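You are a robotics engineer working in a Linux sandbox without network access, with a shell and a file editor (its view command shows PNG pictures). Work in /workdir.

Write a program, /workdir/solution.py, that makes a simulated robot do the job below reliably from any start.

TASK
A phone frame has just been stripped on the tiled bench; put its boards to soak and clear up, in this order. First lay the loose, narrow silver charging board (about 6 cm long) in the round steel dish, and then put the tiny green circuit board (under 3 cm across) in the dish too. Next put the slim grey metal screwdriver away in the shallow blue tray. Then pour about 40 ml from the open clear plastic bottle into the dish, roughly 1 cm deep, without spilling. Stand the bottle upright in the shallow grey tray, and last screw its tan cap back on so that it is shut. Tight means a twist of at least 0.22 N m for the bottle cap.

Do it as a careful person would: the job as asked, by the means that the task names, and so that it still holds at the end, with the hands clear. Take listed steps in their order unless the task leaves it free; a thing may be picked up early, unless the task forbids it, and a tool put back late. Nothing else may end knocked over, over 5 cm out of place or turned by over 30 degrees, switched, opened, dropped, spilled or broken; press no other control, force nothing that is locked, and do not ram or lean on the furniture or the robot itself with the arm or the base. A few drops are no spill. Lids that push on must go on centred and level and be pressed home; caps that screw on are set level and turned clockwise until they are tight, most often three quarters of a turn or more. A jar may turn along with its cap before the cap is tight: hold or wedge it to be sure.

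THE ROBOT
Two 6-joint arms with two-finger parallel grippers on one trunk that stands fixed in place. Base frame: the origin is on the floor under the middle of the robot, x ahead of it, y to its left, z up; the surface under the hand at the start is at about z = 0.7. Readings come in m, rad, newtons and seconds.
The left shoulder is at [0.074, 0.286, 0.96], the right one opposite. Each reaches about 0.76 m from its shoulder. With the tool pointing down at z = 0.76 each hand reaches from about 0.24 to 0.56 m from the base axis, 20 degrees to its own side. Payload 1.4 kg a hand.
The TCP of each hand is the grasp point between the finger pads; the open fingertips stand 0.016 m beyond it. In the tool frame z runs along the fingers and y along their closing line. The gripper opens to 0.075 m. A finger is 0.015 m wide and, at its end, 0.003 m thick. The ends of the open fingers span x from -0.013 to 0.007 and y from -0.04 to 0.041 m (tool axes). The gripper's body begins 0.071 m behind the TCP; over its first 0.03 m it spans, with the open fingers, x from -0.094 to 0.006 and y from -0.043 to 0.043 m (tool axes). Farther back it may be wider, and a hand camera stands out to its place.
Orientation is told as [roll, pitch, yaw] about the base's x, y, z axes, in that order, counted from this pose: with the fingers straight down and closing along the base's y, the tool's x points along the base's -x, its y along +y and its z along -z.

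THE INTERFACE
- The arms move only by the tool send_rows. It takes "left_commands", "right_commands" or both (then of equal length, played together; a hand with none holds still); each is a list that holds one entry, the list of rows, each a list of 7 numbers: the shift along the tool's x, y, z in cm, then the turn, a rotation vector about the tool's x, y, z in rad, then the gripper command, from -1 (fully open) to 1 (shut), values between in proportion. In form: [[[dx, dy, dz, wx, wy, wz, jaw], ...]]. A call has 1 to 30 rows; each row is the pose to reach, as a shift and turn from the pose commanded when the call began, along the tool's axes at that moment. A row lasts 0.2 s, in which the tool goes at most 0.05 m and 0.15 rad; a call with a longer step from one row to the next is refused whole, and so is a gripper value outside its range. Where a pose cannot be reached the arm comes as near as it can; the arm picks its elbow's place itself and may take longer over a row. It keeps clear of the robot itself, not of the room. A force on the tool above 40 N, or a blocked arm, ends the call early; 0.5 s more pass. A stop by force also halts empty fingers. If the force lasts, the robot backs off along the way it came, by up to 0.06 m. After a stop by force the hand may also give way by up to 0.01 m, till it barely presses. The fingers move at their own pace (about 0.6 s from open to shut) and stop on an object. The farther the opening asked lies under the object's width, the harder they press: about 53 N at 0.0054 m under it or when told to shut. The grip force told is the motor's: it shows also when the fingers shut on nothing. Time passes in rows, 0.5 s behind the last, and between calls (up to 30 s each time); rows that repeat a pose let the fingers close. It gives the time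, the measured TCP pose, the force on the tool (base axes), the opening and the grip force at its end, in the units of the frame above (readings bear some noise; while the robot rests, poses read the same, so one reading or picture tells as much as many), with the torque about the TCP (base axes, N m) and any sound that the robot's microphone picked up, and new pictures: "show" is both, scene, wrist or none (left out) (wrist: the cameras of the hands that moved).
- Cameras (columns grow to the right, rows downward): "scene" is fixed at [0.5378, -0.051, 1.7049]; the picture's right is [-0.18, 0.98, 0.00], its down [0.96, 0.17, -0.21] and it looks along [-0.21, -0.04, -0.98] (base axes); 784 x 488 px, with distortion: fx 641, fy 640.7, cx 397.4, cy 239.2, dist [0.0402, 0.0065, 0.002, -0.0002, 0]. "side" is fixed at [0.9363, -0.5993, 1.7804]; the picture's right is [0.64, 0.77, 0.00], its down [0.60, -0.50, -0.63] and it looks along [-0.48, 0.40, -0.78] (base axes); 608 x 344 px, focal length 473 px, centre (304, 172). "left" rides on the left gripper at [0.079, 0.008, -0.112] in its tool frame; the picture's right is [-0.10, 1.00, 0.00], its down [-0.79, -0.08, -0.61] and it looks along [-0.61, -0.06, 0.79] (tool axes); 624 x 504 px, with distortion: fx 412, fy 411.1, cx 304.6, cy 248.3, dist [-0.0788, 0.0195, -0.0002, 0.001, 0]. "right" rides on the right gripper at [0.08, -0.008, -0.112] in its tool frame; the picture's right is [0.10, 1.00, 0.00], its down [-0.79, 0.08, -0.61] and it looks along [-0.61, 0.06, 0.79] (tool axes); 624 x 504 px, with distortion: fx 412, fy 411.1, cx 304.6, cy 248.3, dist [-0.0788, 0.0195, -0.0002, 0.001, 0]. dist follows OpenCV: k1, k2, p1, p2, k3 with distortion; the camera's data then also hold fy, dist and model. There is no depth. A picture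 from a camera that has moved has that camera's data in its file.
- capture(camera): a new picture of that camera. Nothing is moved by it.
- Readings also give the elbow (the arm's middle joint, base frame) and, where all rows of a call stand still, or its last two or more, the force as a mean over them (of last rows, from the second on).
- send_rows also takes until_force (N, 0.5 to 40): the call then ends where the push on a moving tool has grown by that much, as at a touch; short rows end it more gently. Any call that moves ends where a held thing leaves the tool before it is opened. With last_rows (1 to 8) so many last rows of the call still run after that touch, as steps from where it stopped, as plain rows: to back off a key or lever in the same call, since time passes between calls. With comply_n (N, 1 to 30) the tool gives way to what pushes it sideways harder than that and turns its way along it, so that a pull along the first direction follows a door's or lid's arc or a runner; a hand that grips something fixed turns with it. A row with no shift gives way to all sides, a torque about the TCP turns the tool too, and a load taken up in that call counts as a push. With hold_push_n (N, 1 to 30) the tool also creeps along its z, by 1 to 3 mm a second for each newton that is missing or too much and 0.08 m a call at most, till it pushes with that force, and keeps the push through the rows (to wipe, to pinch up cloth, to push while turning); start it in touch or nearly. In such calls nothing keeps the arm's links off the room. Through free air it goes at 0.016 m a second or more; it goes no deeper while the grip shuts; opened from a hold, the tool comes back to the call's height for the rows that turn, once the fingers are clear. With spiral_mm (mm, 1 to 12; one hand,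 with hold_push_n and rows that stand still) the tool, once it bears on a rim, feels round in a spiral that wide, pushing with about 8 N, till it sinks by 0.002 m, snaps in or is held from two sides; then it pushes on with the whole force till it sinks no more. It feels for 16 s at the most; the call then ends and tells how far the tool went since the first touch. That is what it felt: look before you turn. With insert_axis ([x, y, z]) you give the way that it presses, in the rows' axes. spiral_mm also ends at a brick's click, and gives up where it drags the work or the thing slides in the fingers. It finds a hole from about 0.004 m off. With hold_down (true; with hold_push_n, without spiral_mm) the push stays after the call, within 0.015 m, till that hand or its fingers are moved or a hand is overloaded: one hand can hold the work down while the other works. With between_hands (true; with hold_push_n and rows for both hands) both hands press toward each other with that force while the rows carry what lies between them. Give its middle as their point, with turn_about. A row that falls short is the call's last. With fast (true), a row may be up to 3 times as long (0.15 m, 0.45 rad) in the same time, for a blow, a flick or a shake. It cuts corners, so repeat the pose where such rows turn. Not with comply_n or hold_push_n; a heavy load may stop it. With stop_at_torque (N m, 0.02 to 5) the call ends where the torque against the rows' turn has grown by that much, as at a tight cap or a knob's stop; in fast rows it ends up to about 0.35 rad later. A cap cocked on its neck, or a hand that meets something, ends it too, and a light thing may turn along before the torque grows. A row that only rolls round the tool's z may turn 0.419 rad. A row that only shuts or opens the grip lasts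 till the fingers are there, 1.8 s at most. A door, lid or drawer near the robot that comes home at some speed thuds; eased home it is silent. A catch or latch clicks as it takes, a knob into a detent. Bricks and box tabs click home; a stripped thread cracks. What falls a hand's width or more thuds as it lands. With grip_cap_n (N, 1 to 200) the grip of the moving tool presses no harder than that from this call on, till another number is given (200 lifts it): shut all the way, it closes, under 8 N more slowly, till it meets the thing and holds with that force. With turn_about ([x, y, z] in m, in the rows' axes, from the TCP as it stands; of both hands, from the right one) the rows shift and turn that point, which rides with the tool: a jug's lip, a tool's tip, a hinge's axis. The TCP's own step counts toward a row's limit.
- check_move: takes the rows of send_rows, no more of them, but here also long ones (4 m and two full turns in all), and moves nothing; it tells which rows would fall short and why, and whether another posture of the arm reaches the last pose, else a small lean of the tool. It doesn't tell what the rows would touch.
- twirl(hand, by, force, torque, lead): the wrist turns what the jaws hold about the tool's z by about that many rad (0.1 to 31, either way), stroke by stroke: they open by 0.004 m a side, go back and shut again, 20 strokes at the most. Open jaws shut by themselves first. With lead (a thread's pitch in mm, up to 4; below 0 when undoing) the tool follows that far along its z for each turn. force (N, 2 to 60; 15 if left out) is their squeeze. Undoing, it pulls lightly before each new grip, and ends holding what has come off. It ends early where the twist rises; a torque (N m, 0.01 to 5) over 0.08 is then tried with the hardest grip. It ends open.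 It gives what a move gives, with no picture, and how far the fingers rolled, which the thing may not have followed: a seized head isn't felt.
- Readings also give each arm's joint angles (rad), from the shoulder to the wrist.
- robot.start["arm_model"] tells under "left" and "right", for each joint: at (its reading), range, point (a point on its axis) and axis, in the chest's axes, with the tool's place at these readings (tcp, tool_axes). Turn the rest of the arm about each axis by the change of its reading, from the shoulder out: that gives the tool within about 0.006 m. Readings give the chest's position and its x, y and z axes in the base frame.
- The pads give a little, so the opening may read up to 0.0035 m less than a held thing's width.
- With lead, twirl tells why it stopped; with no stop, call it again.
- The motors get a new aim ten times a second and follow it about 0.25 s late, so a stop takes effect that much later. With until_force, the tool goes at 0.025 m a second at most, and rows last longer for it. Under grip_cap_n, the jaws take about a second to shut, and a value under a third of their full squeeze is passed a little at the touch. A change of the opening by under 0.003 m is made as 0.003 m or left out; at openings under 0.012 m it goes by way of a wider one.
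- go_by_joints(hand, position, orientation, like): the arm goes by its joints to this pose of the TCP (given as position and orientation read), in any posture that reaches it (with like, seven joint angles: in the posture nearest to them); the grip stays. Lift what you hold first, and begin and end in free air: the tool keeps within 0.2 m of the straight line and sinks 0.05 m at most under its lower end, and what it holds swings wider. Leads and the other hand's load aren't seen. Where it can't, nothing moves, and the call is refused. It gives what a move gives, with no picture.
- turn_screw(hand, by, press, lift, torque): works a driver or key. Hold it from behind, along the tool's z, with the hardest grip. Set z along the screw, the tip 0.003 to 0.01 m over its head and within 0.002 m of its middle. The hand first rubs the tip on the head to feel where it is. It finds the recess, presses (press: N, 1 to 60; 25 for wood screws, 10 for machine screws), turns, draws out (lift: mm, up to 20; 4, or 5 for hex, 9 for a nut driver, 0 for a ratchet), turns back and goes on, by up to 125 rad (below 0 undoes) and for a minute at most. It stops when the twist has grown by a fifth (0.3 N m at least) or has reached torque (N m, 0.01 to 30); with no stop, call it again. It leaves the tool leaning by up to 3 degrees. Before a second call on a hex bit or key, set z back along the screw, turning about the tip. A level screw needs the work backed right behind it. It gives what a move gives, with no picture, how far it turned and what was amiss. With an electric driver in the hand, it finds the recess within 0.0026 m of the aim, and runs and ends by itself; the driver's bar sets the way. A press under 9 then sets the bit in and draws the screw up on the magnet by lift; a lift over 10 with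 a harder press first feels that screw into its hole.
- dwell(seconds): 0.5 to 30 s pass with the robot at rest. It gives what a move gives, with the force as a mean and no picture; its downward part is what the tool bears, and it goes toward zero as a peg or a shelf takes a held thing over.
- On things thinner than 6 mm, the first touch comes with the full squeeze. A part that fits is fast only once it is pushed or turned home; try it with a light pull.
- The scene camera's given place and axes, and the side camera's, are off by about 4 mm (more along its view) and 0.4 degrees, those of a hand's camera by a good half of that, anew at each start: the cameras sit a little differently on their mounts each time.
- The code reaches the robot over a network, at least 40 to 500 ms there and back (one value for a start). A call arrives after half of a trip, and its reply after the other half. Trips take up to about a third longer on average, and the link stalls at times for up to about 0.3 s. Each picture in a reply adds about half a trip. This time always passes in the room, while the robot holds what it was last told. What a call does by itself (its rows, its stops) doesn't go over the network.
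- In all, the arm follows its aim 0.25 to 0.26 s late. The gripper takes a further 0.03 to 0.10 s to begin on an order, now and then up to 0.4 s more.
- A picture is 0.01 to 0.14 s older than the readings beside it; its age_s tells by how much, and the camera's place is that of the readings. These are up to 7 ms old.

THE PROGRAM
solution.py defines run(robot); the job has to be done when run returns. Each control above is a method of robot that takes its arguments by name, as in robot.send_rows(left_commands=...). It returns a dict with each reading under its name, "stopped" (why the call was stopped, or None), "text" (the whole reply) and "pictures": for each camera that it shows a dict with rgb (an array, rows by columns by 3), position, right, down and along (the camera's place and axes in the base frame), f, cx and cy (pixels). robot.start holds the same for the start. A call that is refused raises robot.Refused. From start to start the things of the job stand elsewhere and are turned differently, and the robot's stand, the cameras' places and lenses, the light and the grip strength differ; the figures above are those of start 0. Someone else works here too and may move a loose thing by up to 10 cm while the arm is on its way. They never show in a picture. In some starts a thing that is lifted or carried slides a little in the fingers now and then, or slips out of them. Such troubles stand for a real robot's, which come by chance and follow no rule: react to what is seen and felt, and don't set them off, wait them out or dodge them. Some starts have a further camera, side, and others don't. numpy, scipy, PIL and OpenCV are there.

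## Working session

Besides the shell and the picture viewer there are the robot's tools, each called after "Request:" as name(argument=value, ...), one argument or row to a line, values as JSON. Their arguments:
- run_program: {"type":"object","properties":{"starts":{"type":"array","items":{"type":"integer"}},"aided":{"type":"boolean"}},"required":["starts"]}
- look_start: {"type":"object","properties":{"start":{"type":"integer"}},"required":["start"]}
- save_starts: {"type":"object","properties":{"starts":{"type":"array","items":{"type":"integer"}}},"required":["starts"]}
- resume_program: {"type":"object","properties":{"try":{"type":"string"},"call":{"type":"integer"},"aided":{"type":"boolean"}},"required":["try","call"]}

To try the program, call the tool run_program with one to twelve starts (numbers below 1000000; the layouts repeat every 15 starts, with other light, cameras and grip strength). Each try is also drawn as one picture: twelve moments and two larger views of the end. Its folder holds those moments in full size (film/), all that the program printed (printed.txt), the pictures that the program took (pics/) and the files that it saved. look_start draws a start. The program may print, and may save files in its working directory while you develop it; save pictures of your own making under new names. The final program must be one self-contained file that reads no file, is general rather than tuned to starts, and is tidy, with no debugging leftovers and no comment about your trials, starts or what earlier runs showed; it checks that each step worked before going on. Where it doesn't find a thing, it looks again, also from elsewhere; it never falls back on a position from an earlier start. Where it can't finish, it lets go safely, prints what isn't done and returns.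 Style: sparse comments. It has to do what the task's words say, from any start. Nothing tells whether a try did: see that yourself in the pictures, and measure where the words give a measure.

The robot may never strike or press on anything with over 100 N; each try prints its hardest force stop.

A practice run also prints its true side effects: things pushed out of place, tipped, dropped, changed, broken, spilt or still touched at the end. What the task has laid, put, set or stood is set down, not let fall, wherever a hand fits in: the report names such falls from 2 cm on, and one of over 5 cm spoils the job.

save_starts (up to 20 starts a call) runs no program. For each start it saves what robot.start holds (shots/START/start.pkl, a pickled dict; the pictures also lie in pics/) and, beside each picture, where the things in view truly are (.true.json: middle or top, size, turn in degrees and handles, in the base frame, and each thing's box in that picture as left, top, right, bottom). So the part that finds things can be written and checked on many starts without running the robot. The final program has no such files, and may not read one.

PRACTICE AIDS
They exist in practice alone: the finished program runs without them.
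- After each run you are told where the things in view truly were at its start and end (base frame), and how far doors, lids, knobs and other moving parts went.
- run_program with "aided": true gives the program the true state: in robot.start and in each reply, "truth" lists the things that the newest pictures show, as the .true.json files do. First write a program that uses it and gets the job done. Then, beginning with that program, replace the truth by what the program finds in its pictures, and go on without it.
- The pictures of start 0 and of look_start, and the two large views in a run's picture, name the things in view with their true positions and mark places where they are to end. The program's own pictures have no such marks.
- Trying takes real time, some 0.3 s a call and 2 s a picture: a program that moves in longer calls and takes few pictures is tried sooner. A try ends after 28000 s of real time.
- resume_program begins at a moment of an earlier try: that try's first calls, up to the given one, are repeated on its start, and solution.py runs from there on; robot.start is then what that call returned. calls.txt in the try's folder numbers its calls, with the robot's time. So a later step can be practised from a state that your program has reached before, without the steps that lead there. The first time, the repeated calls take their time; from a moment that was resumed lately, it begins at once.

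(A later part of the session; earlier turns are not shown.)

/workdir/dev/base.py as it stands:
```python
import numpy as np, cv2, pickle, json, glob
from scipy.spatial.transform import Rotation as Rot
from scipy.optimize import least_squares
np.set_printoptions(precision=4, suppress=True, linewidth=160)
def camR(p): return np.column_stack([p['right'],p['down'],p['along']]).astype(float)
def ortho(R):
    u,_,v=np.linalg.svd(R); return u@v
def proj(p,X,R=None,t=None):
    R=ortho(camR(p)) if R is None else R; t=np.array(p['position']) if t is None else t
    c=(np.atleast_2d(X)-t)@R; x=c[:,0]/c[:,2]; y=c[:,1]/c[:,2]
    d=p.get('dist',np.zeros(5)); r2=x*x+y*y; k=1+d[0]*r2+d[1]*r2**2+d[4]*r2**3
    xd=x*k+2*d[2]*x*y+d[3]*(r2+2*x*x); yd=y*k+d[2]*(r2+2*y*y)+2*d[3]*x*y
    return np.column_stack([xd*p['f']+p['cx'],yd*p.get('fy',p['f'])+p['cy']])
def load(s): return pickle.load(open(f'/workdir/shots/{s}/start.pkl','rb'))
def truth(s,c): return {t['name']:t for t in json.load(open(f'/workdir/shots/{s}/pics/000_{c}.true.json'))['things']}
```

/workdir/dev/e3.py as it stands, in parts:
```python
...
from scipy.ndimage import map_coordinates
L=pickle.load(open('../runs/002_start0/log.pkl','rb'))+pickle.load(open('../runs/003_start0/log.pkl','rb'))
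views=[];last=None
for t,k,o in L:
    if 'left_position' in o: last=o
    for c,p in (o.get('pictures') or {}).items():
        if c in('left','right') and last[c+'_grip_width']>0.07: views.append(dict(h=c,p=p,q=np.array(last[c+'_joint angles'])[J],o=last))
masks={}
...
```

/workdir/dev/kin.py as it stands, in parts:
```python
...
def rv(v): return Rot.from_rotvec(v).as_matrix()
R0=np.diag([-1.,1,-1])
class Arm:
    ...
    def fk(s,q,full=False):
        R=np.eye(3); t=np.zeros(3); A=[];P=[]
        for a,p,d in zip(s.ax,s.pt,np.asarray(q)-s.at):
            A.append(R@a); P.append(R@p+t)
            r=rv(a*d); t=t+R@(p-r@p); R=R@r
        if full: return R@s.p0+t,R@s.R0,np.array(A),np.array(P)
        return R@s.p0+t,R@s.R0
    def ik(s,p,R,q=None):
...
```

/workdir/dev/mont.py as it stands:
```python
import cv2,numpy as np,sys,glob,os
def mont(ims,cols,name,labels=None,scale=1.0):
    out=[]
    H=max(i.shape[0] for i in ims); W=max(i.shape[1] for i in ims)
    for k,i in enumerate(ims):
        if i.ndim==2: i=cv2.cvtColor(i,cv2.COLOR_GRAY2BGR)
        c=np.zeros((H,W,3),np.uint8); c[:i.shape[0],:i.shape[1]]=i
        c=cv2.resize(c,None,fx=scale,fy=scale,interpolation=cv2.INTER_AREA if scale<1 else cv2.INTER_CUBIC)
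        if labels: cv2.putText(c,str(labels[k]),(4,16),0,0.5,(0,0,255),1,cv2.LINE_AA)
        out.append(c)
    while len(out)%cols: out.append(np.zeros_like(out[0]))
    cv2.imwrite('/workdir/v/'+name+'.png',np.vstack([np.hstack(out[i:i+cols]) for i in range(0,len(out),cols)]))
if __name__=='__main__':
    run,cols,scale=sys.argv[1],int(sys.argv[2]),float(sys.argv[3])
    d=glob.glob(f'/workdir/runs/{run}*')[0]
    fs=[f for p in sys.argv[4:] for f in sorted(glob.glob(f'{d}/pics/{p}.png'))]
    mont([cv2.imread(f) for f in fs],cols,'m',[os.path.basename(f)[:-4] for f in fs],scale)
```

View /workdir/v/m.png

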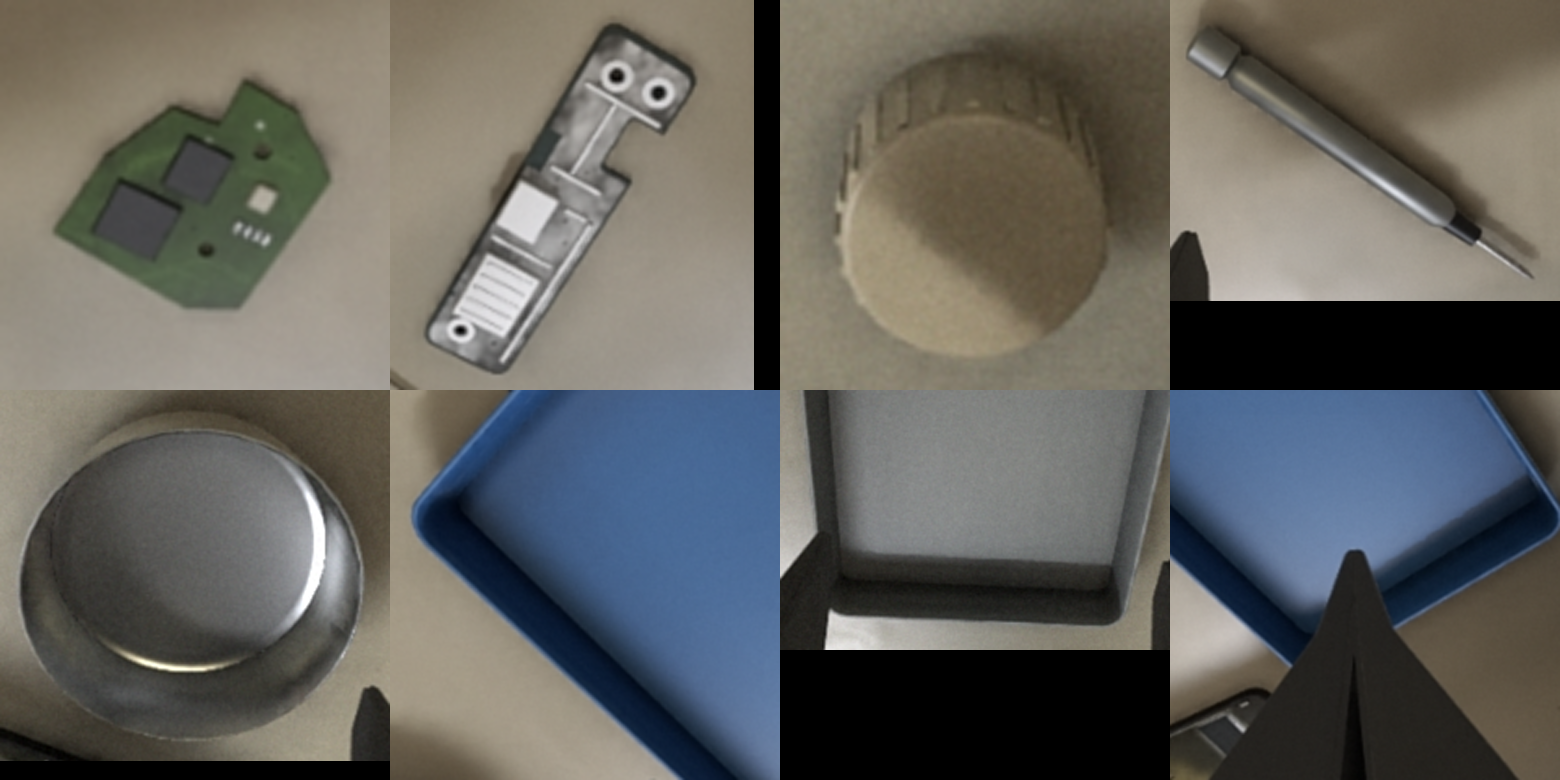

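```bash
cd /workdir/dev; cat > e4.py <<'E'
from kin import *
from mont import mont
from scipy.ndimage import map_coordinates, distance_transform_edt as edt
views,masks,st=pickle.load(open('views0.pkl','rb'))
def rrect(a,b,r,step=0.006):
    P=[];N=[]
    for k,(sx,sy) in enumerate([(1,1),(-1,1),(-1,-1),(1,-1)]):
        a0=k*np.pi/2; c=np.array([sx*(a-r),sy*(b-r)]); n=np.array([np.cos(a0),np.sin(a0)]); t=np.array([-n[1],n[0]])
        ln=2*((b if k%2==0 else a)-r); m=int(round(ln/step))
        for i in range(m): P.append(c+r*n-t*ln*(1-(i+.5)/m)); N.append(n)
        m=max(1,int(round(r*np.pi/2/step)))
        for i in range(m):
            an=a0+(i+.5)/m*np.pi/2; n=np.array([np.cos(an),np.sin(an)]); P.append(c+r*n); N.append(n)
    return np.array(P),np.array(N)
SH=dict(blue=(.095,.065,.012,.724,.005,.006),grey=(.095,.065,.012,.724,.005,.006),cap=(.016,.016,.016,.722,0,.003),dish=(.0435,.0435,.0435,.732,None,.006),chg=(.008,.031,.002,.7015,None,.003),phone=(.075,.036,.008,.705,0,.008))
PO=dict(blue=(.505,.061,6),grey=(.363,-.298,-175),cap=(.39,-.06,0),dish=(.529,-.134,0),chg=(.334,.073,14),phone=(.65,-.1,-90))
names=list(SH); LOC={n:rrect(*SH[n][:3],SH[n][5]) for n in names}
def pts(n,cam,d=np.zeros(7)):
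    P,N=LOC[n]; a,b,r,z,tp,_=SH[n]; x,y,w=PO[n]; w=np.radians(w)+d[2]*10
    P=P+N*d[3]+N*(np.abs(N).min(1)*d[5]+np.abs(N[:,0])*d[6]*(a!=b))[:,None]
    M=np.array([[np.cos(w),-np.sin(w)],[np.sin(w),np.cos(w)]]); P=P@M.T+[x+d[0],y+d[1]]; N=N@M.T
    X=np.column_stack([P,np.full(len(P),z)])
    if tp is not None and n!='cap':
        B=np.column_stack([P-N*(tp+d[4]),np.full(len(P),.7)]); wn=np.column_stack([N,np.full(len(P),-tp/(z-.7))])
        vis=((cam-X)*wn).sum(1)>0; X=np.where(vis[:,None],B,X)
    return X,np.column_stack([-N[:,1],N[:,0],np.zeros(len(P))])
def campose(v,e): return rv(e[3:])@ortho(camR(v['p'])),np.array(v['p']['position'])+e[:3]
def valid(v,u):
    ok=(u[:,0]>4)&(u[:,0]<619)&(u[:,1]>4)&(u[:,1]<499); ui=np.clip(np.nan_to_num(u),0,[623,503]).astype(int)
    return ok&(masks[v['h']][ui[:,1],ui[:,0]]==0)
def infront(X,R,t):
    c=(X-t)@R; return (c[:,2]>0.03)&(np.hypot(c[:,0],c[:,1])<1.1*c[:,2])
def search(v,e,rng,D):
    R,t=campose(v,e); out=[]
    for n in names:
        X,T=pts(n,v['cam'],D[n]); u=proj(v['p'],X,R,t); d=proj(v['p'],X+T*1e-3,R,t)-u; d/=np.linalg.norm(d,axis=1)[:,None]; nn=np.column_stack([d[:,1],-d[:,0]])
        ok=valid(v,u)&infront(X,R,t); s=np.arange(-rng,rng+.01,.25)
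        if ok.sum()<4: continue
        g=u[ok,None]+s[None,:,None]*nn[ok,None]
        im=v['chroma'] if n in('blue',) else v['log']
        pr=np.stack([map_coordinates(im[...,c],[g[...,1],g[...,0]],order=1,mode='nearest') for c in range(im.shape[2])],-1)
        gr=np.linalg.norm(pr[:,4:]-pr[:,:-4],axis=2); k=(gr*np.exp(-.5*(s[2:-2]/rng)**2)).argmax(1); 
        good=(gr[np.arange(len(k)),k]>0.03)&(k>0)&(k<gr.shape[1]-1)
        out.append((n,np.flatnonzero(ok)[good],(u[ok]+s[2:-2][k][:,None]*nn[ok])[good],nn[ok][good]))
    return out
def res(v,e,M,D):
    R,t=campose(v,e); return np.concatenate([((proj(v['p'],pts(n,v['cam'],D[n])[0][i],R,t)-u)*nn).sum(1) for n,i,u,nn in M]+[[]])
if __name__=='__main__':
  D={n:np.zeros(7) for n in names}
  for v in views:
    f=cv2.GaussianBlur(v['p']['rgb'].astype(np.float32),(0,0),.7); v['log']=np.log(f+10); v['chroma']=((f[...,2]-f[...,0])/100)[...,None]; v['cam']=np.array(v['p']['position'])
    G=[cv2.GaussianBlur(np.sqrt(np.minimum(np.linalg.norm(cv2.Sobel(v['log'],-1,1,0),axis=2)**2+np.linalg.norm(cv2.Sobel(v['log'],-1,0,1),axis=2)**2,1)),(0,0),s) for s in (3,)]
    G[0]*=1-masks[v['h']]
    X=np.vstack([pts(n,v['cam'])[0] for n in names]); R,t=campose(v,np.zeros(6)); X=X[infront(X,R,t)]; best=(-1,)
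    for rz in np.radians(np.arange(-6,6.1,1)):
        u0=proj(v['p'],X,R@rv([0,0,rz]),t); ux=(proj(v['p'],X,R@rv([.01,0,rz]),t)-u0)/.01; uy=(proj(v['p'],X,R@rv([0,.01,rz]),t)-u0)/.01
        a=np.radians(np.arange(-6,6.1,.4)); A,B=np.meshgrid(a,a); u=u0+A.ravel()[:,None,None]*ux+B.ravel()[:,None,None]*uy
        sc=map_coordinates(G[0],[u[...,1],u[...,0]],order=0).sum(1); k=sc.argmax()
        if sc[k]>best[0]: best=(sc[k],R@np.array([A.ravel()[k],B.ravel()[k],rz]))
    v['e']=np.r_[0,0,0,best[1]]
  W=np.r_[[1/.02]*3,[1/.1]*3]
  for it in range(4):
    for v in views:
      for rng in ([14,10,6,4] if it==0 else [4,3]):
        v['M']=search(v,v['e'],rng,D)
        r=least_squares(lambda e:np.r_[res(v,e,v['M'],D),e*W],v['e'],loss='cauchy',f_scale=rng/6,x_scale=1/W,max_nfev=8); v['e']=r.x; v['cov']=np.linalg.inv(r.jac.T@r.jac)
      rr=res(v,v['e'],v['M'],D); v['n']=(np.abs(rr)<1).sum(); v['frac']=np.mean(np.abs(rr)<1)
    good=[v for v in views if v['frac']>.55 and v['n']>40]
    n=len(names)*7; H=np.eye(n)/.002**2; g=np.concatenate([D[k] for k in names])/.002**2
    for v in good:
        x0=np.r_[v['e'],np.concatenate([D[k] for k in names])]
        F=lambda x:res(v,x[:6],v['M'],dict(zip(names,x[6:].reshape(-1,7)))); r0=F(x0)
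        Jm=np.column_stack([(F(x0+np.eye(len(x0))[i]*1e-5)-r0)/1e-5 for i in range(len(x0))]); w=1/(1+(r0/.5)**2)
        h=Jm.T@(Jm*w[:,None]); b=Jm.T@(w*r0); K=h[6:,:6]@np.linalg.inv(h[:6,:6]+np.diag(W**2)); H+=h[6:,6:]-K@h[:6,6:]; g+=b[6:]-K@(b[:6]+W**2*v['e'])
    dd=-np.linalg.solve(H,g).reshape(-1,7)
    for k,d in zip(names,dd): D[k]=D[k]+d
    print(len(good),np.mean([v['frac'] for v in good]))
  for k in names: print(k,D[k]*1000)
  ims=[]
  for i,v in enumerate(views):
    if i%6==0: print(i,v['h'],v['n'],round(v['frac'],2),np.round(v['e'][:3]*1000,1),np.round(np.degrees(v['e'][3:]),2),np.round(np.sqrt(np.diag(v['cov']))*[1e3,1e3,1e3,57,57,57],2))
    im=v['p']['rgb'][...,::-1].copy(); R,t=campose(v,v['e'])
    for n in names:
        X=pts(n,v['cam'],D[n])[0]; X=X[infront(X,R,t)]
        for u in proj(v['p'],X,R,t): cv2.circle(im,tuple(np.round(u).astype(int)),1,(0,0,255),-1)
    ims.append(im); del v['log'],v['chroma']
  mont(ims[2::8],4,'m',scale=.6); pickle.dump(views,open('views0f.pkl','wb'))
E
time python3 e4.py
```

```text
58 0.8062454975862887
61 0.8632599915558861
61 0.8650993628785401
61 0.8691497413849134
blue [-0.5372 -0.5428  0.9246  0.1758  0.6469  0.7043  0.0629]
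grey [-0.9187  1.2603  0.0843 -0.8069 -1.0376 -0.4669 -0.2327]
cap [-0.1045 -0.3947  0.0174  0.3705  0.     -0.1756  0.    ]
dish [-0.9942  0.2459  0.0088 -0.6198  0.      0.2621  0.    ]
chg [-0.5115 -0.7708  0.2645 -0.675   0.     -0.4196  0.3292]
phone [-0.8042  0.0733 -0.4951 -0.4615  0.3815 -1.6659 -0.0485]
0 right 293 0.91 [ 1.8 -6.9  5.9] [0.42 1.54 2.55] [0.73 0.98 0.55 0.11 0.1  0.05]
6 left 125 0.85 [10.4  3.7  8.4] [ 0.25  2.17 -0.6 ] [3.16 1.99 3.34 0.36 0.43 0.13]
12 left 122 0.89 [7.8 2.8 6.1] [ 0.48  2.15 -0.48] [1.6  1.7  2.45 0.19 0.28 0.17]
18 left 146 0.89 [5.  1.7 1.1] [-0.16  1.51 -0.93] [1.82 1.39 1.24 0.2  0.28 0.1 ]
24 right 202 0.89 [ 7.2 -7.4  1.4] [0.52 1.59 2.35] [0.85 1.6  1.01 0.18 0.12 0.11]
30 right 266 0.89 [ 2.3 -7.2  3.8] [0.61 1.32 2.95] [0.77 0.88 0.54 0.11 0.11 0.06]
36 right 159 0.86 [ 5.2 -9.8  3.4] [-0.18  1.05  2.77] [0.89 1.3  1.41 0.17 0.16 0.11]
42 right 205 0.89 [ 4.2 -6.9  5.5] [0.25 2.22 2.88] [0.6  0.62 0.56 0.09 0.09 0.06]
48 right 115 0.87 [-2.5 -5.9  3.9] [0.06 1.37 2.72] [0.86 0.7  0.86 0.13 0.17 0.09]
54 right 66 0.96 [-4.6 -6.2 -1.2] [0.19 0.91 2.75] [1.26 1.34 2.19 0.3  0.24 0.16]
60 left 18 0.82 [-19.3   7.7  15.1] [ 5.68 -6.75  0.21] [4.34 2.03 4.18 0.6  0.89 0.62]
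real	0m25.459s
user	0m25.089s
sys	0m0.450s
```

View /workdir/v/m.png

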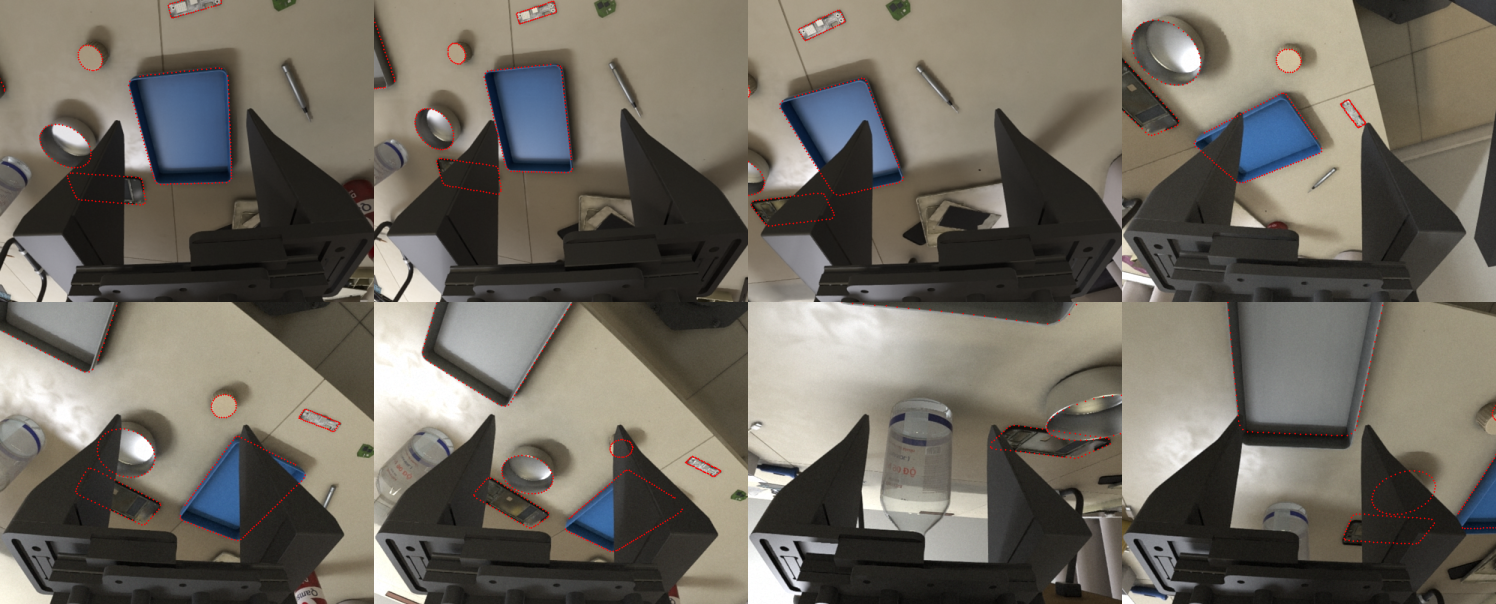

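```bash
cd /workdir/dev; cat > e5.py <<'E'
from kin import *
views=pickle.load(open('views0f.pkl','rb')); st=pickle.load(open('views0.pkl','rb'))[2]
def grav(a,q):
    x,M,A,P=a.fk(q,True)
    ms=[(1.5,(P[1]+P[2])/2,1),(1.0,(P[2]+P[3])/2,2),(0.45,(P[3]+P[4])/2,3),(0.4,P[5],4),(0.7,x+M@[-0.03,0,-0.09],5)]
    return np.array([sum(A[j]@np.cross(c-P[j],[0,0,-9.8*m]) for m,c,l in ms if l>=j) for j in range(6)])
for h in('left','right'):
    a=Arm(st,h); V=[v for v in views if v['h']==h and v['n']>70 and v['frac']>.7]
    for v in V:
        x,M,A,P=a.fk(v['q'],True); c=np.array(v['p']['position']); v['J']=np.vstack([np.cross(A,c-P).T,A.T]); v['M_']=np.block([[M,np.zeros((3,3))],[np.zeros((3,3)),M]]); v['tau']=grav(a,v['q'])
        v['L']=np.linalg.cholesky(np.linalg.inv(v['cov']*0.5+np.diag([.0003]*3+[.0005]*3)**2)).T
    print(h,len(V),'tau',np.array([v['tau'] for v in V]).mean(0),np.array([v['tau'] for v in V]).std(0))
    for name,feat in dict(off=lambda v:np.zeros((6,0)),sag=lambda v:v['J']*v['tau']*.3,sagback=lambda v:np.hstack([v['J']*v['tau']*.3,v['J']*np.tanh(v['tau']/.03)]),gain=lambda v:np.hstack([v['J']*v['tau']*.3,v['J']*(v['q']-[0,.7,1.2,1,1.57,0])]),
       fr=lambda v:np.hstack([v['J']*v['tau']*.3,v['J']*(v['J'].T@np.r_[v['o'][h+'_contact_force'],v['o'][h+'_moment']+np.cross(np.array(v['o'][h+'_position'])-v['p']['position'],v['o'][h+'_contact_force'])])])).items():
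        A=[np.hstack([v['J'],v['M_'],feat(v)]) for v in V]; n=A[0].shape[1]
        pr=np.r_[[.05]*6,[.0025]*3,[.004]*3,[.05]*(n-12)]
        AA=np.vstack([v['L']@x for v,x in zip(V,A)]+[np.diag(1/pr)]); bb=np.concatenate([v['L']@v['e'] for v in V]+[np.zeros(n)])
        x=np.linalg.lstsq(AA,bb,rcond=None)[0]; r=AA@x-bb; sd=np.sqrt(np.diag(np.linalg.inv(AA.T@AA)))
        E=np.array([v['e']-m@x for v,m in zip(V,A)])
        print(' ',name,'chi',round(np.sqrt(np.mean(r**2)),2),'res',E.std(0)*[1e3,1e3,1e3,57,57,57]); print('    off',np.degrees(x[:6]).round(2),np.degrees(sd[:6]).round(2),'mount',(x[6:12]*[1e3,1e3,1e3,57,57,57]).round(2)); 
        if n>12: print('    ',np.degrees(x[12:]).round(2),'\n    ',np.degrees(sd[12:]).round(2))
E
python3 e5.py
```

```text
left 24 tau [ 0.      8.0399  4.9045 -0.0914 -0.0074 -0.    ] [0.     1.7055 0.2762 0.1842 0.1012 0.0134]
  off chi 8.33 res [ 4.5893 18.7663  9.9521  2.7929  0.8178  0.3255]
    off [-0.45  1.26 -1.23  1.37  0.1  -1.21] [0.03 0.06 0.1  0.09 0.03 0.23] mount [-1.64  1.54 -1.53  0.52  0.22 -0.02]
  sag chi 7.74 res [ 4.3529 18.5639  9.6202  2.7208  0.8502  0.3267]
    off [-0.55  0.59 -1.13  1.82  0.12 -1.32] [0.03 0.12 0.2  0.11 0.03 0.23] mount [-2.69  0.72  3.98  0.53  0.36 -0.  ]
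     [-0.   -0.05 -0.01  6.81  0.12 -2.79] 
     [2.86 0.02 0.14 0.29 0.43 2.25]
  sagback chi 7.57 res [ 4.3963 18.5354  9.5856  2.713   0.8352  0.3231]
    off [-0.54  0.27 -0.57  1.72  0.15 -1.3 ] [0.03 2.03 2.03 0.11 0.03 0.23] mount [-2.77  0.77  4.06  0.56  0.38 -0.01]
     [-0.   -0.05  0.05  4.48 -0.55  0.38  0.    0.27 -0.57  0.16  0.03 -0.11] 
     [2.86 0.02 0.14 0.42 0.73 2.86 2.86 2.03 2.03 0.02 0.03 0.05]
  gain chi 7.25 res [ 4.6474 18.3147  9.9179  2.6681  0.857   0.324 ]
    off [-0.15 -0.49 -5.45  4.5   0.13 -1.31] [0.04 0.35 0.34 0.19 0.03 0.23] mount [-3.64  1.14  8.75  0.54 -0.26 -0.03]
     [  0.     0.48   1.71   0.92 -21.61  -1.32  -0.55  -0.65   0.33  -2.34  -4.91   0.13] 
     [2.86 0.12 0.21 0.56 2.19 2.38 0.04 0.21 0.11 0.23 0.44 0.03]
  fr chi 7.48 res [ 4.007  18.5687  9.7505  2.7283  0.8126  0.3413]
    off [-0.61  0.68 -1.44  1.77  0.12 -1.35] [0.03 0.13 0.22 0.12 0.03 0.23] mount [-2.98  0.38  2.17  0.52  0.36 -0.  ]
     [-0.   -0.03  0.24  6.45  0.65 -8.49  0.67 -0.4   0.3  -0.42  0.08 -0.47] 
     [2.86 0.02 0.15 0.32 0.46 2.35 0.04 0.05 0.04 0.05 0.1  0.16]
right 28 tau [ 0.      7.9117  4.9511  0.0584 -0.0294  0.0039] [0.     1.7233 0.2659 0.2914 0.1024 0.014 ]
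  off chi 8.47 res [5.8783 3.2136 2.8209 0.4046 1.0163 0.5097]
    off [-0.07  1.11 -0.48  0.76 -0.11 -2.77] [0.03 0.05 0.07 0.06 0.04 0.23] mount [-0.28 -1.81 -7.07 -0.8  -0.02  0.01]
  sag chi 7.6 res [5.4463 3.0997 2.7112 0.4578 0.9748 0.5035]
    off [-0.16  0.71 -4.2   1.13 -0.38 -2.83] [0.03 0.12 0.17 0.07 0.04 0.23] mount [-0.61 -1.42 -4.13 -0.52 -0.01 -0.  ]
     [ 0.    0.01  2.4   2.86 -2.05 -2.75] 
     [2.86 0.02 0.1  0.17 0.34 2.05]
  sagback chi 7.43 res [5.428  3.1002 2.7124 0.4585 0.9797 0.4982]
    off [-0.17  0.35 -2.17  1.2  -0.41 -2.85] [0.03 2.03 2.03 0.08 0.04 0.23] mount [-0.94 -1.3  -4.04 -0.5  -0.12  0.01]
     [ 0.    0.01  2.54  3.69  3.34  0.85 -0.    0.35 -2.17 -0.11 -0.26 -0.03] 
     [2.86 0.02 0.11 0.21 0.61 2.85 2.86 2.03 2.03 0.02 0.02 0.04]
  gain chi 7.27 res [5.4419 2.6237 2.7822 0.4551 0.9789 0.5192]
    off [ 0.17  2.17 -5.33  1.29 -0.52 -2.85] [0.03 0.35 0.27 0.1  0.04 0.23] mount [ 0.05 -1.46 -4.57 -0.39 -0.29 -0.02]
     [  0.    -0.36   2.99   1.45  -4.4  -10.13  -0.75   0.69   0.06  -0.12  -0.68   0.11] 
     [2.86 0.11 0.16 0.38 2.27 2.26 0.03 0.21 0.07 0.11 0.46 0.04]
  fr chi 7.37 res [5.4289 3.0396 2.6538 0.4605 0.9686 0.4779]
    off [-0.05  0.93 -4.31  1.02 -0.26 -2.76] [0.03 0.12 0.17 0.07 0.04 0.23] mount [ 0.15 -1.67 -4.62 -0.64  0.09  0.02]
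     [ 0.   -0.03  2.39  2.86 -1.1  -3.15  0.33  0.04 -0.03  0.08  0.56  1.08] 
     [2.86 0.02 0.11 0.18 0.35 2.11 0.03 0.03 0.02 0.04 0.1  0.16]
```

```bash
cd /workdir/dev; python3 - <<'E'
import re
s=open('e5.py').read()
s=s.replace("x=np.linalg.lstsq(AA,bb,rcond=None)[0]; r=AA@x-bb;","""w=np.ones(len(V))
        for it in range(30):
            W=np.r_[np.repeat(w,6),np.ones(n)]; x=np.linalg.lstsq(AA*W[:,None],bb*W,rcond=None)[0]; r=AA@x-bb; ch=np.sqrt((r[:-n].reshape(-1,6)**2).mean(1)); w=1/np.sqrt(1+(ch/2)**2)
        AA=AA*W[:,None]
        if name=='sag': print(np.round(ch,1))
        r=np.median(ch);""").replace("E.std(0)*","1.48*np.median(np.abs(E),0)*")
open('e5.py','w').write(s)
E
python3 e5.py
```

```text
left 24 tau [ 0.      8.0399  4.9045 -0.0914 -0.0074 -0.    ] [0.     1.7055 0.2762 0.1842 0.1012 0.0134]
  off chi 4.29 res [2.6228 3.8957 3.2113 0.3183 0.4366 0.2195]
    off [-0.53  0.87 -0.77  1.15  0.12 -1.26] [0.06 0.11 0.18 0.16 0.06 0.23] mount [-3.87  0.6  -1.22  0.47  0.61 -0.  ]
[ 5.2  2.4  2.   2.7  4.8  4.8  2.7  6.6 36.4  4.5  5.1  1.6  4.4  2.   3.6  2.2  4.1  6.1  2.6  5.3  2.9  5.2  2.4  3.4]
  sag chi 3.87 res [2.2977 3.833  3.7305 0.3273 0.4172 0.2242]
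    off [-0.64  0.81 -0.84  1.39  0.08 -1.38] [0.06 0.22 0.33 0.19 0.06 0.23] mount [-3.94 -0.03  1.22  0.45  0.59  0.01]
     [-0.   -0.07  0.01  4.42 -0.2   1.7 ] 
     [2.86 0.04 0.22 0.53 0.73 2.63]
  sagback chi 3.9 res [2.0589 3.9179 3.6606 0.3872 0.4925 0.2181]
    off [-0.64  0.5  -0.49  1.45  0.06 -1.38] [0.06 2.03 2.03 0.19 0.06 0.23] mount [-3.74 -0.1   1.31  0.42  0.56  0.01]
     [ 0.   -0.11  0.01  2.25 -2.49  0.08 -0.    0.5  -0.49  0.15  0.1   0.07] 
     [2.86 0.04 0.22 0.77 1.36 2.86 2.86 2.03 2.03 0.03 0.05 0.07]
  gain chi 3.0 res [2.5845 3.324  2.8744 0.2567 0.4598 0.235 ]
    off [-0.2   0.51 -3.18  2.53  0.09 -1.37] [0.07 0.51 0.51 0.27 0.06 0.23] mount [-3.71 -0.28  2.49  0.43  0.37  0.01]
     [-0.    0.13  1.1   0.26 -3.01 -0.14 -0.68 -0.48 -0.08 -1.59 -0.86  0.34] 
     [2.86 0.18 0.3  0.85 2.49 2.64 0.08 0.31 0.16 0.34 0.52 0.07]
  fr chi 3.15 res [2.0588 3.9543 2.7607 0.3395 0.5246 0.235 ]
    off [-0.64  1.28 -1.31  1.61  0.12 -1.35] [0.06 0.21 0.34 0.19 0.06 0.23] mount [-3.42 -0.43 -0.9   0.47  0.47  0.01]
     [-0.   -0.08  0.11  4.16 -0.36 -1.91  0.81 -0.29  0.36 -0.61 -0.12 -0.37] 
     [2.86 0.04 0.23 0.51 0.66 2.64 0.07 0.08 0.06 0.09 0.15 0.22]
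right 28 tau [ 0.      7.9117  4.9511  0.0584 -0.0294  0.0039] [0.     1.7233 0.2659 0.2914 0.1024 0.014 ]
  off chi 3.8 res [1.0767 2.4352 1.5586 0.2228 0.181  0.2426]
    off [-0.49  0.52 -0.01  0.64 -0.71 -3.14] [0.05 0.08 0.14 0.12 0.06 0.23] mount [-0.58 -0.39 -5.39 -0.37  0.23 -0.01]
[ 1.3  3.3  3.9  1.3  5.1  3.8 24.9  3.4  3.1  4.9  3.2  2.2  2.7  3.1 27.6  2.3  2.   2.8  1.1  1.3  1.7  1.3  4.8  3.6  4.5  2.5  4.5 20.3]
  sag chi 3.17 res [1.1049 2.2766 1.575  0.1958 0.2555 0.2077]
    off [-0.52  0.18 -1.15  0.9  -0.89 -3.18] [0.05 0.18 0.32 0.13 0.06 0.23] mount [-0.93 -0.31 -3.46 -0.18  0.28 -0.01]
     [-0.    0.05  0.63  2.43  1.04  0.34] 
     [2.86 0.03 0.21 0.33 0.57 2.44]
  sagback chi 3.35 res [1.1048 2.2342 1.8021 0.2071 0.1985 0.2171]
    off [-0.49  0.09 -0.32  0.93 -0.86 -3.16] [0.05 2.03 2.03 0.13 0.06 0.23] mount [-0.86 -0.41 -3.16 -0.21  0.3  -0.01]
     [-0.    0.05  0.25  1.56 -0.17  0.   -0.    0.09 -0.32  0.12  0.06  0.03] 
     [2.86 0.03 0.22 0.4  1.05 2.86 2.86 2.03 2.03 0.03 0.04 0.06]
  gain chi 2.72 res [0.8229 1.7724 1.0196 0.1993 0.2101 0.2464]
    off [-0.21  0.88 -2.35  1.22 -0.99 -3.21] [0.05 0.52 0.43 0.14 0.06 0.23] mount [-0.07 -0.42 -3.54 -0.1  -0.   -0.02]
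     [-0.   -0.1   1.3   0.29 -1.59 -2.9  -0.69  0.01 -0.19 -0.55 -0.66  0.24] 
     [2.86 0.17 0.27 0.56 2.41 2.47 0.06 0.33 0.1  0.17 0.49 0.05]
  fr chi 2.8 res [1.1181 2.034  1.3347 0.1948 0.24   0.1697]
    off [-0.39  0.6  -1.62  0.91 -0.79 -3.07] [0.05 0.18 0.31 0.13 0.06 0.23] mount [ 0.27 -0.63 -3.91 -0.26  0.24 -0.01]
     [ 0.    0.    0.76  1.97  1.2  -0.42  0.35  0.1  -0.1   0.16 -0.21  0.61] 
     [2.86 0.03 0.2  0.33 0.55 2.45 0.05 0.05 0.04 0.06 0.16 0.27]
```

```bash
cd /workdir/dev; cat > e6.py <<'E'
from kin import *
import e4
from e4 import *
views=pickle.load(open('views0f.pkl','rb'))
L=pickle.load(open('../runs/002_start0/log.pkl','rb'))+pickle.load(open('../runs/003_start0/log.pkl','rb'))
def grav(a,q):
    x,M,A,P=a.fk(q,True)
    ms=[(1.5,(P[1]+P[2])/2,1),(1.0,(P[2]+P[3])/2,2),(0.45,(P[3]+P[4])/2,3),(0.4,P[5],4),(0.7,x+M@[-0.03,0,-0.09],5)]
    return np.array([sum(A[j]@np.cross(c-P[j],[0,0,-9.8*m]) for m,c,l in ms if l>=j) for j in range(6)])
arms={h:Arm(st,h) for h in('left','right')}
k=0; play={h:np.zeros(6) for h in arms}; last=None
for t,kk,o in L:
    if 'left_position' in o:
        for h in arms:
            if last is not None and t!='start':
                a=arms[h]; q=np.array(last[h+'_joint angles'])[J]; q1=np.array(o[h+'_joint angles'])[J]; (p0,M0),(p1,M1)=a.fk(q),a.fk(q1); w=Rot.from_matrix(M1@M0.T).as_rotvec()
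                for f in np.linspace(.1,1,10):
                    qn=a.ik(p0+f*(p1-p0),rv(w*f)@M0,q)[0] if f<1 else q1; play[h]=np.clip(play[h]+(qn-q)/.008,-1,1); q=qn
            else: play[h]=np.zeros(6)
        last=o
    for c,p in (o.get('pictures') or {}).items():
        if c in('left','right') and last[c+'_grip_width']>0.07: views[k]['play']=play[c].copy(); k+=1
for h in('left','right'):
    a=arms[h]; V=[v for v in views if v['h']==h and v['n']>70 and v['frac']>.7]
    for v in V:
        x,M,A,P=a.fk(v['q'],True); c=np.array(v['p']['position']); v['J']=np.vstack([np.cross(A,c-P).T,A.T]); v['M_']=np.block([[M,np.zeros((3,3))],[np.zeros((3,3)),M]]); v['tau']=grav(a,v['q'])
        v['L']=np.linalg.cholesky(np.linalg.inv(v['cov']*0.5+np.diag([.0003]*3+[.0005]*3)**2)).T
    for name,feat in dict(play=lambda v:np.hstack([v['J']*v['tau']*.3,v['J']*v['play']]),pb=lambda v:np.hstack([v['J']*v['tau']*.3,v['J']*v['play'],v['J']*np.tanh(v['tau']/.05)]),pg=lambda v:np.hstack([v['J']*v['tau']*.3,v['J']*v['play'],v['J']*np.tanh(v['tau']/.05),v['J']*(v['q']-[.6,.7,1.2,1,1.57,0])])).items():
        A=[np.hstack([v['J'],v['M_'],feat(v)]) for v in V]; n=A[0].shape[1]
        pr=np.r_[[.05]*6,[.0025]*3,[.004]*3,[.02]*(n-12)]
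        AA=np.vstack([v['L']@x for v,x in zip(V,A)]+[np.diag(1/pr)]); bb=np.concatenate([v['L']@v['e'] for v in V]+[np.zeros(n)]); w=np.ones(len(V))
        for it in range(30):
            W=np.r_[np.repeat(w,6),np.ones(n)]; x=np.linalg.lstsq(AA*W[:,None],bb*W,rcond=None)[0]; r=AA@x-bb; ch=np.sqrt((r[:-n].reshape(-1,6)**2).mean(1)); w=1/np.sqrt(1+(ch/2)**2)
        AA=AA*W[:,None]; sd=np.sqrt(np.diag(np.linalg.inv(AA.T@AA)))
        E=np.array([v['e']-m@x for v,m in zip(V,A)])
        print(h,name,'chi',round(np.median(ch),2),'res',1.48*np.median(np.abs(E),0)*[1e3,1e3,1e3,57,57,57]); print('    off',np.degrees(x[:6]).round(2),'mount',(x[6:12]*[1e3,1e3,1e3,57,57,57]).round(2)); 
        for i in range(12,n,6): print('    ',np.degrees(x[i:i+6]).round(2),np.degrees(sd[i:i+6]).round(2))
E
python3 e6.py
```

```text
left play chi 2.61 res [2.1349 2.2551 3.236  0.2679 0.4325 0.2134]
    off [-0.39  1.72 -3.03  1.52  0.21 -1.12] mount [-1.02  0.25 -0.09  0.58  0.29  0.  ]
     [-0.   -0.1   0.99  2.33 -2.3  -0.3 ] [1.15 0.05 0.25 0.47 0.65 1.12]
     [-0.21  0.02  0.08 -0.1  -0.15 -0.  ] [0.01 0.02 0.03 0.02 0.02 0.02]
left pb chi 2.49 res [2.0091 2.2933 3.5695 0.2767 0.3984 0.2105]
    off [-0.43  1.48 -2.43  1.49  0.14 -1.16] mount [-1.3   0.17  0.2   0.51  0.35  0.  ]
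     [-0.   -0.16  0.9   0.25 -2.09  0.01] [1.15 0.05 0.24 0.67 0.96 1.15]
     [-0.22  0.06  0.09 -0.06 -0.14 -0.  ] [0.01 0.03 0.03 0.02 0.02 0.02]
     [ 0.    0.24 -0.39  0.18  0.   -0.18] [1.15 1.06 1.07 0.04 0.05 0.09]
left pg chi 2.21 res [2.2257 1.6125 3.0482 0.2404 0.3352 0.1699]
    off [-0.38 -0.54 -3.2   2.23  0.1  -1.14] mount [-1.99  0.45  1.66  0.45  0.43 -0.  ]
     [-0.    0.59  1.32 -0.9  -0.63  0.  ] [1.15 0.21 0.27 0.81 1.11 1.15]
     [-0.18  0.03  0.16 -0.01 -0.15  0.01] [0.01 0.03 0.03 0.02 0.03 0.03]
     [-0.   -0.09 -0.51  0.15  0.11 -0.34] [1.15 1.07 1.07 0.04 0.07 0.1 ]
     [-0.31 -1.38 -0.11 -1.22  0.6   0.09] [0.09 0.37 0.16 0.29 0.38 0.07]
right play chi 1.84 res [0.8964 1.6804 1.2271 0.1819 0.1442 0.1614]
    off [-0.45  0.6  -1.3   0.92 -0.76 -3.1 ] mount [ 0.05 -0.55 -3.83 -0.3   0.22 -0.01]
     [ 0.   -0.03  0.59  2.11  0.79  0.  ] [1.15 0.03 0.21 0.36 0.5  1.1 ]
     [-0.16 -0.01 -0.03 -0.1  -0.04 -0.07] [0.01 0.02 0.02 0.02 0.02 0.02]
right pb chi 2.0 res [1.0071 1.5063 1.4355 0.1727 0.1569 0.169 ]
    off [-0.44  0.47 -0.75  0.96 -0.75 -3.09] mount [ 0.15 -0.6  -3.49 -0.32  0.27 -0.01]
     [ 0.   -0.01  0.26  1.15 -0.26 -0.02] [1.15 0.03 0.22 0.43 0.79 1.15]
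     [-0.17 -0.02 -0.04 -0.09 -0.03 -0.07] [0.01 0.02 0.02 0.02 0.02 0.02]
     [ 0.    0.07 -0.12  0.13  0.07 -0.01] [1.15 1.06 1.06 0.03 0.04 0.07]
right pg chi 1.79 res [0.8134 1.4286 1.3489 0.1655 0.1132 0.2061]
    off [-0.52  1.22 -1.05  1.15 -0.8  -3.12] mount [ 0.34 -0.56 -3.51 -0.29  0.07 -0.01]
     [ 0.   -0.25  0.43 -0.14 -0.08 -0.04] [1.15 0.17 0.28 0.51 1.11 1.15]
     [-0.12 -0.03 -0.07 -0.09 -0.07 -0.17] [0.01 0.02 0.02 0.02 0.02 0.02]
     [-0.    0.19 -0.17  0.15  0.01 -0.02] [1.15 1.07 1.07 0.03 0.04 0.08]
     [-0.65  0.41 -0.02 -0.22 -0.24  0.36] [0.05 0.34 0.1  0.16 0.28 0.06]
```

```bash
cd /workdir/dev; cat > e7.py <<'E'
from kin import *
L=pickle.load(open('../runs/003_start0/log.pkl','rb')); st=L[0][2]
def pose(o,h): return np.array(o[h+'_position']),Rot.from_euler('xyz',o[h+'_orientation']).as_matrix()@R0
for h in('right',):
    a=Arm(st,h); p,R=pose(st,h); q0=np.array(st[h+'_joint angles'])[J]
    for t,k,o in L[1:]:
        if h+'_commands' in k:
            r=np.array(k[h+'_commands'][0][-1]); p=p+R@r[:3]/100; R=R@rv(r[3:6])
            q=np.array(o[h+'_joint angles'])[J]; qc=a.ik(p,R,q)[0]
            print(np.degrees(q-qc).round(2),np.degrees(q-q0).round(0),o[h+'_contact_force']); q0=q
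L=pickle.load(open('../runs/002_start0/log.pkl','rb'))
for t,k,o in L[1:]:
    ls=[l for l in o['text'].split('\n') if not l.startswith(('t:','left_','right_','chest','left joints','right joints','taken'))]
    if ls: print(t,ls)
E
python3 e7.py
```

```text
[ 0.1   0.42  0.06 -0.28 -0.22  0.11] [-26.  -4.   4.   1.   0. -26.] [0.0, 1.5, -0.7]
[-0.14 -0.81 -0.17  0.32  0.05  0.14] [  1.  10.  19. -50.   0.  -0.] [-0.2, -1.3, 2.5]
[-0.25 -1.12  0.83 -0.6   0.07 -0.05] [  0.  19. -20.   2.  -0.   0.] [-4.7, 0.1, -0.1]
[-0.31  0.74 -0.43  0.4  -0.05 -0.1 ] [  0.  -2.  21. -32.  -0.   0.] [4.0, 0.5, -1.7]
[-0.14 -0.92  0.77 -0.41 -0.05 -0.15] [  0.   5. -12.   4.   0.   0.] [-4.3, -0.3, 0.3]
[ 0.02  0.73 -0.46  0.57  0.04 -0.14] [ 0. -6.  7. -9.  0.  0.] [1.7, 0.1, -0.8]
[-0.09  0.61  0.57 -0.29  0.11  0.05] [ -0.  -1. -13.  22.  -0.   0.] [-5.2, 0.8, -1.2]
[-0.15 -0.78  0.51 -0.39  0.03  0.04] [  0.  13. -35.  36.  -0.  -0.] [-1.9, 0.5, 0.1]
[-0.07  0.82 -0.64  0.43  0.01 -0.02] [  0. -19.  29.  -7.   0.   0.] [3.1, 0.0, 0.3]
[-0.55 -2.91  3.64 -3.18  0.12  0.33] [ 18.  46. -72.  36.   0.   0.] [-4.9, -2.2, 0.0]
[-0.58 -4.09  5.78 -3.31  0.34  0.42] [  0.   2.  15. -13.   0.  -0.] [-1.1, -1.6, 2.0]
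[ -0.53   6.39 -10.54   4.98   0.47   0.42] [  0.   6. -22.  17.  -0.  -0.] [0.2, 0.2, 0.9]
[-0.32 -0.96  5.39 -4.29  0.34  0.25] [ 16. -31.  56. -21.  -0.  -1.] [1.7, 0.7, 0.5]
[-0.41 -0.74  2.81 -2.85  0.17  0.25] [  0.   7.   8. -17.   0.   1.] [0.5, -0.7, 2.8]
[-0.22 -0.99  5.41 -4.17  0.11  0.38] [ 0. -7. -7. 16.  0.  0.] [-5.1, -4.2, -1.1]
[-0.47  0.36  3.27 -3.54  0.14 -0.07] [-35. -23.  34. -12.   0.   0.] [4.7, 0.6, -0.6]
[-0.39 -0.8   3.12 -3.55  0.03 -0.13] [-0.  1.  4. -6.  0. -0.] [-0.5, 0.8, 1.6]
[-0.56  0.15  4.58 -4.24 -0.08 -0.2 ] [-0. -0. -2.  6.  0.  0.] [-1.2, 0.5, -2.2]
[-0.5  -1.75  5.79 -3.56 -0.09 -0.25] [ -0. -20. -11.  29.   0.   0.] [1.2, 0.6, -1.8]
send_rows ['left hand out of reach, approached as far as the arm can: row 1 (row 1: joint 4 at its end (1 is at the shoulder); short by 0.03 m and 0.087 rad)']
send_rows ['right hand out of reach, approached as far as the arm can: row 9 (row 9: joint 4 at its end (1 is at the shoulder); short by 0.025 m and 0.122 rad)']
send_rows ['right hand out of reach, approached as far as the arm can: row 4 (row 4: joint 4 at its end (1 is at the shoulder); short by 0.017 m and 0.07 rad)']
```

```bash
cd /workdir/dev; cat > e8.py <<'E'
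from kin import *
def pose(o,h): return np.array(o[h+'_position']),Rot.from_euler('xyz',o[h+'_orientation']).as_matrix()@R0
for h in('right','left'):
  E=[];T=[];Dq=[]
  for run in ['002_start0','003_start0']:
    L=pickle.load(open(f'../runs/{run}/log.pkl','rb')); st=L[0][2]
    a=Arm(st,h); p,R=pose(st,h); q0=np.array(st[h+'_joint angles'])[J]
    for t,k,o in L[1:]:
        if h+'_commands' in k:
            r=np.array(k[h+'_commands'][0][-1]); 
            if 'out of reach' in o['text'] and h+' hand out' in o['text']:
                import re; n=int(re.search(r'row (\d+)',o['text']).group(1)); print(run,len(k[h+'_commands'][0]),n,o['text'].split('\n')[-1][:200],o['stopped']); break
            p=p+R@r[:3]/100; R=R@rv(r[3:6])
            q=np.array(o[h+'_joint angles'])[J]; qc=a.ik(p,R,q)[0]
            x,M,A,P=a.fk(q,True); tau=np.cross(A,x-P)@o[h+'_contact_force']+A@o[h+'_moment']
            E.append(qc-q);T.append(tau);Dq.append(q-q0); q0=q
  E=np.array(E);T=np.array(T)
  print(len(E))
  for j in range(6):
    c=np.polyfit(T[:,j],E[:,j],1); print(h,j,'kp',1/c[0],'off',np.degrees(c[1]),'res',np.degrees(np.std(E[:,j]-np.polyval(c,T[:,j]))),'sd',np.degrees(E[:,j].std()))
print(np.hstack([np.degrees(E).round(2),T.round(2),np.degrees(Dq).round()]))
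E
python3 e8.py
```

```text
002_start0 13 9 chest axes: [[1.0, 0.0, 0.0], [0.0, 1.0, 0.0], [0.0, 0.0, 1.0]] None
003_start0 7 6 chest axes: [[1.0, 0.0, 0.0], [0.0, 1.0, 0.0], [0.0, 0.0, 1.0]] None
12
right 0 kp -252.23581798213476 off 0.09066119135260808 res 0.1425879220011131 sd 0.15126535375316014
right 1 kp -982.5930384073407 off 0.06397157987035232 res 0.70264664706798 sd 0.7030368555862212
right 2 kp -122.487093045057 off 0.005296311632566369 res 0.17895707645902245 sd 0.4916577148586661
right 3 kp 136.90336216426988 off -0.0718226212807453 res 0.25049645574536417 sd 0.36728418178147115
right 4 kp -236.54960092441257 off 0.000813173612568371 res 0.11511002070925602 sd 0.11808609885526679
right 5 kp -58.487096265897115 off -0.0007678615268549876 res 0.14560743898403192 sd 0.1560481535659716
002_start0 7 1 chest axes: [[1.0, 0.0, 0.0], [0.0, 1.0, 0.0], [0.0, 0.0, 1.0]] None
003_start0 7 5 chest axes: [[1.0, 0.0, 0.0], [0.0, 1.0, 0.0], [0.0, 0.0, 1.0]] None
17
left 0 kp -121.83626340910885 off 0.0006650359021952095 res 0.16806212618680286 sd 0.1839255202221139
left 1 kp -120.1718930545156 off 0.18590910071686673 res 0.5234374050057334 sd 0.5751755040964152
left 2 kp -183.77379436817867 off -0.26985351237361854 res 0.2667595497949762 sd 0.37934076401927014
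left 3 kp 1200.7172645256219 off 0.13206464749617133 res 0.30245588613166996 sd 0.30364511807041117
left 4 kp 61.96739752165416 off -0.06306754596275196 res 0.32594240697649307 sd 0.3361017528374715
left 5 kp -58.98930444549446 off -0.08195704822080752 res 0.17686890431912147 sd 0.18564460598361465
[[ -0.19  -0.14  -0.87   0.58  -0.7   -0.28   0.17   0.73   1.65   0.66  -0.13   0.12 -46.   -17.    15.     3.     0.   -45.  ]
 [ -0.04   0.58  -0.85   0.13  -0.32   0.05   0.03   0.18   1.07   0.7   -0.02   0.03 -60.    -9.     8.     1.    -1.    -1.  ]
 [  0.15   0.5   -0.64   0.27   0.27  -0.28  -0.09   0.2    1.1    0.76   0.01   0.05  60.     9.    -9.    -1.     0.     0.  ]
 [  0.29   0.38  -0.06  -0.32  -0.42   0.11   0.15  -0.24   0.25   0.45  -0.06  -0.08  29.    29.   -18.   -14.    -6.    34.  ]
 [  0.04  -0.42  -0.    -0.13   0.27  -0.28  -0.05   0.02  -0.55  -0.53   0.01  -0.1   30.   -21.    22.     1.    16.   -66.  ]
 [ -0.12   0.5   -0.41   0.19  -0.62   0.22  -0.08   0.29   0.58   0.38   0.17  -0.04 -36.    21.   -26.     8.   -24.    22.  ]
 [  0.2   -0.29  -0.48   0.39   0.42  -0.21  -0.13  -0.18  -1.05  -0.71   0.1   -0.04   4.   -10.    10.    13.    16.    -4.  ]
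 [ -0.13   0.15  -0.64   0.41  -0.42  -0.17   0.14   0.37   1.13   0.62  -0.1    0.11 -46.   -18.    15.     4.     0.   -45.  ]
 [  0.26   0.48  -0.49  -0.17   0.09  -0.17  -0.19   0.64   1.72   1.21   0.08  -0.    39.    30.    -6.   -23.    -1.     0.  ]
 [  0.34   0.79   0.03  -0.07   0.38  -0.38  -0.13  -0.57  -0.73  -0.31  -0.01   0.05   0.    13.     6.   -20.     0.    -0.  ]
 [  0.18  -0.65  -0.62   0.69   0.27  -0.28  -0.33   0.48   0.06  -0.26   0.15  -0.03   0.   -11.    -6.    19.     0.    -0.  ]
 [ -0.1   -0.8    0.31  -0.24  -0.03  -0.11  -0.17  -0.27  -1.19  -0.85   0.1   -0.04 -14.   -13.    17.    -5.     0.    -0.  ]
 [ -0.23   0.66   0.4   -0.31  -0.15   0.05  -0.03  -0.63  -0.32   0.07   0.    -0.     0.    15.     8.   -25.     0.     0.  ]
 [ -0.17  -0.57  -0.71   0.25  -0.14   0.11   0.16   0.49   0.21  -0.21  -0.07   0.02  -0.   -14.    -6.    24.    -0.     0.  ]
 [ -0.21   0.74  -0.57   0.46  -0.12   0.2   -0.1    0.54   0.82   0.47   0.07  -0.05 -12.    18.   -34.    13.    -0.     0.  ]
 [ -0.09   0.88  -0.04   0.02   0.05   0.09   0.16  -0.75  -0.21   0.22  -0.05   0.02  -0.    12.     8.   -18.     0.     0.  ]
 [ -0.06  -0.75  -0.54   0.21   0.23  -0.09   0.27   1.07   0.56  -0.17  -0.11   0.01   0.    -9.    -7.    18.     0.     0.  ]]
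```

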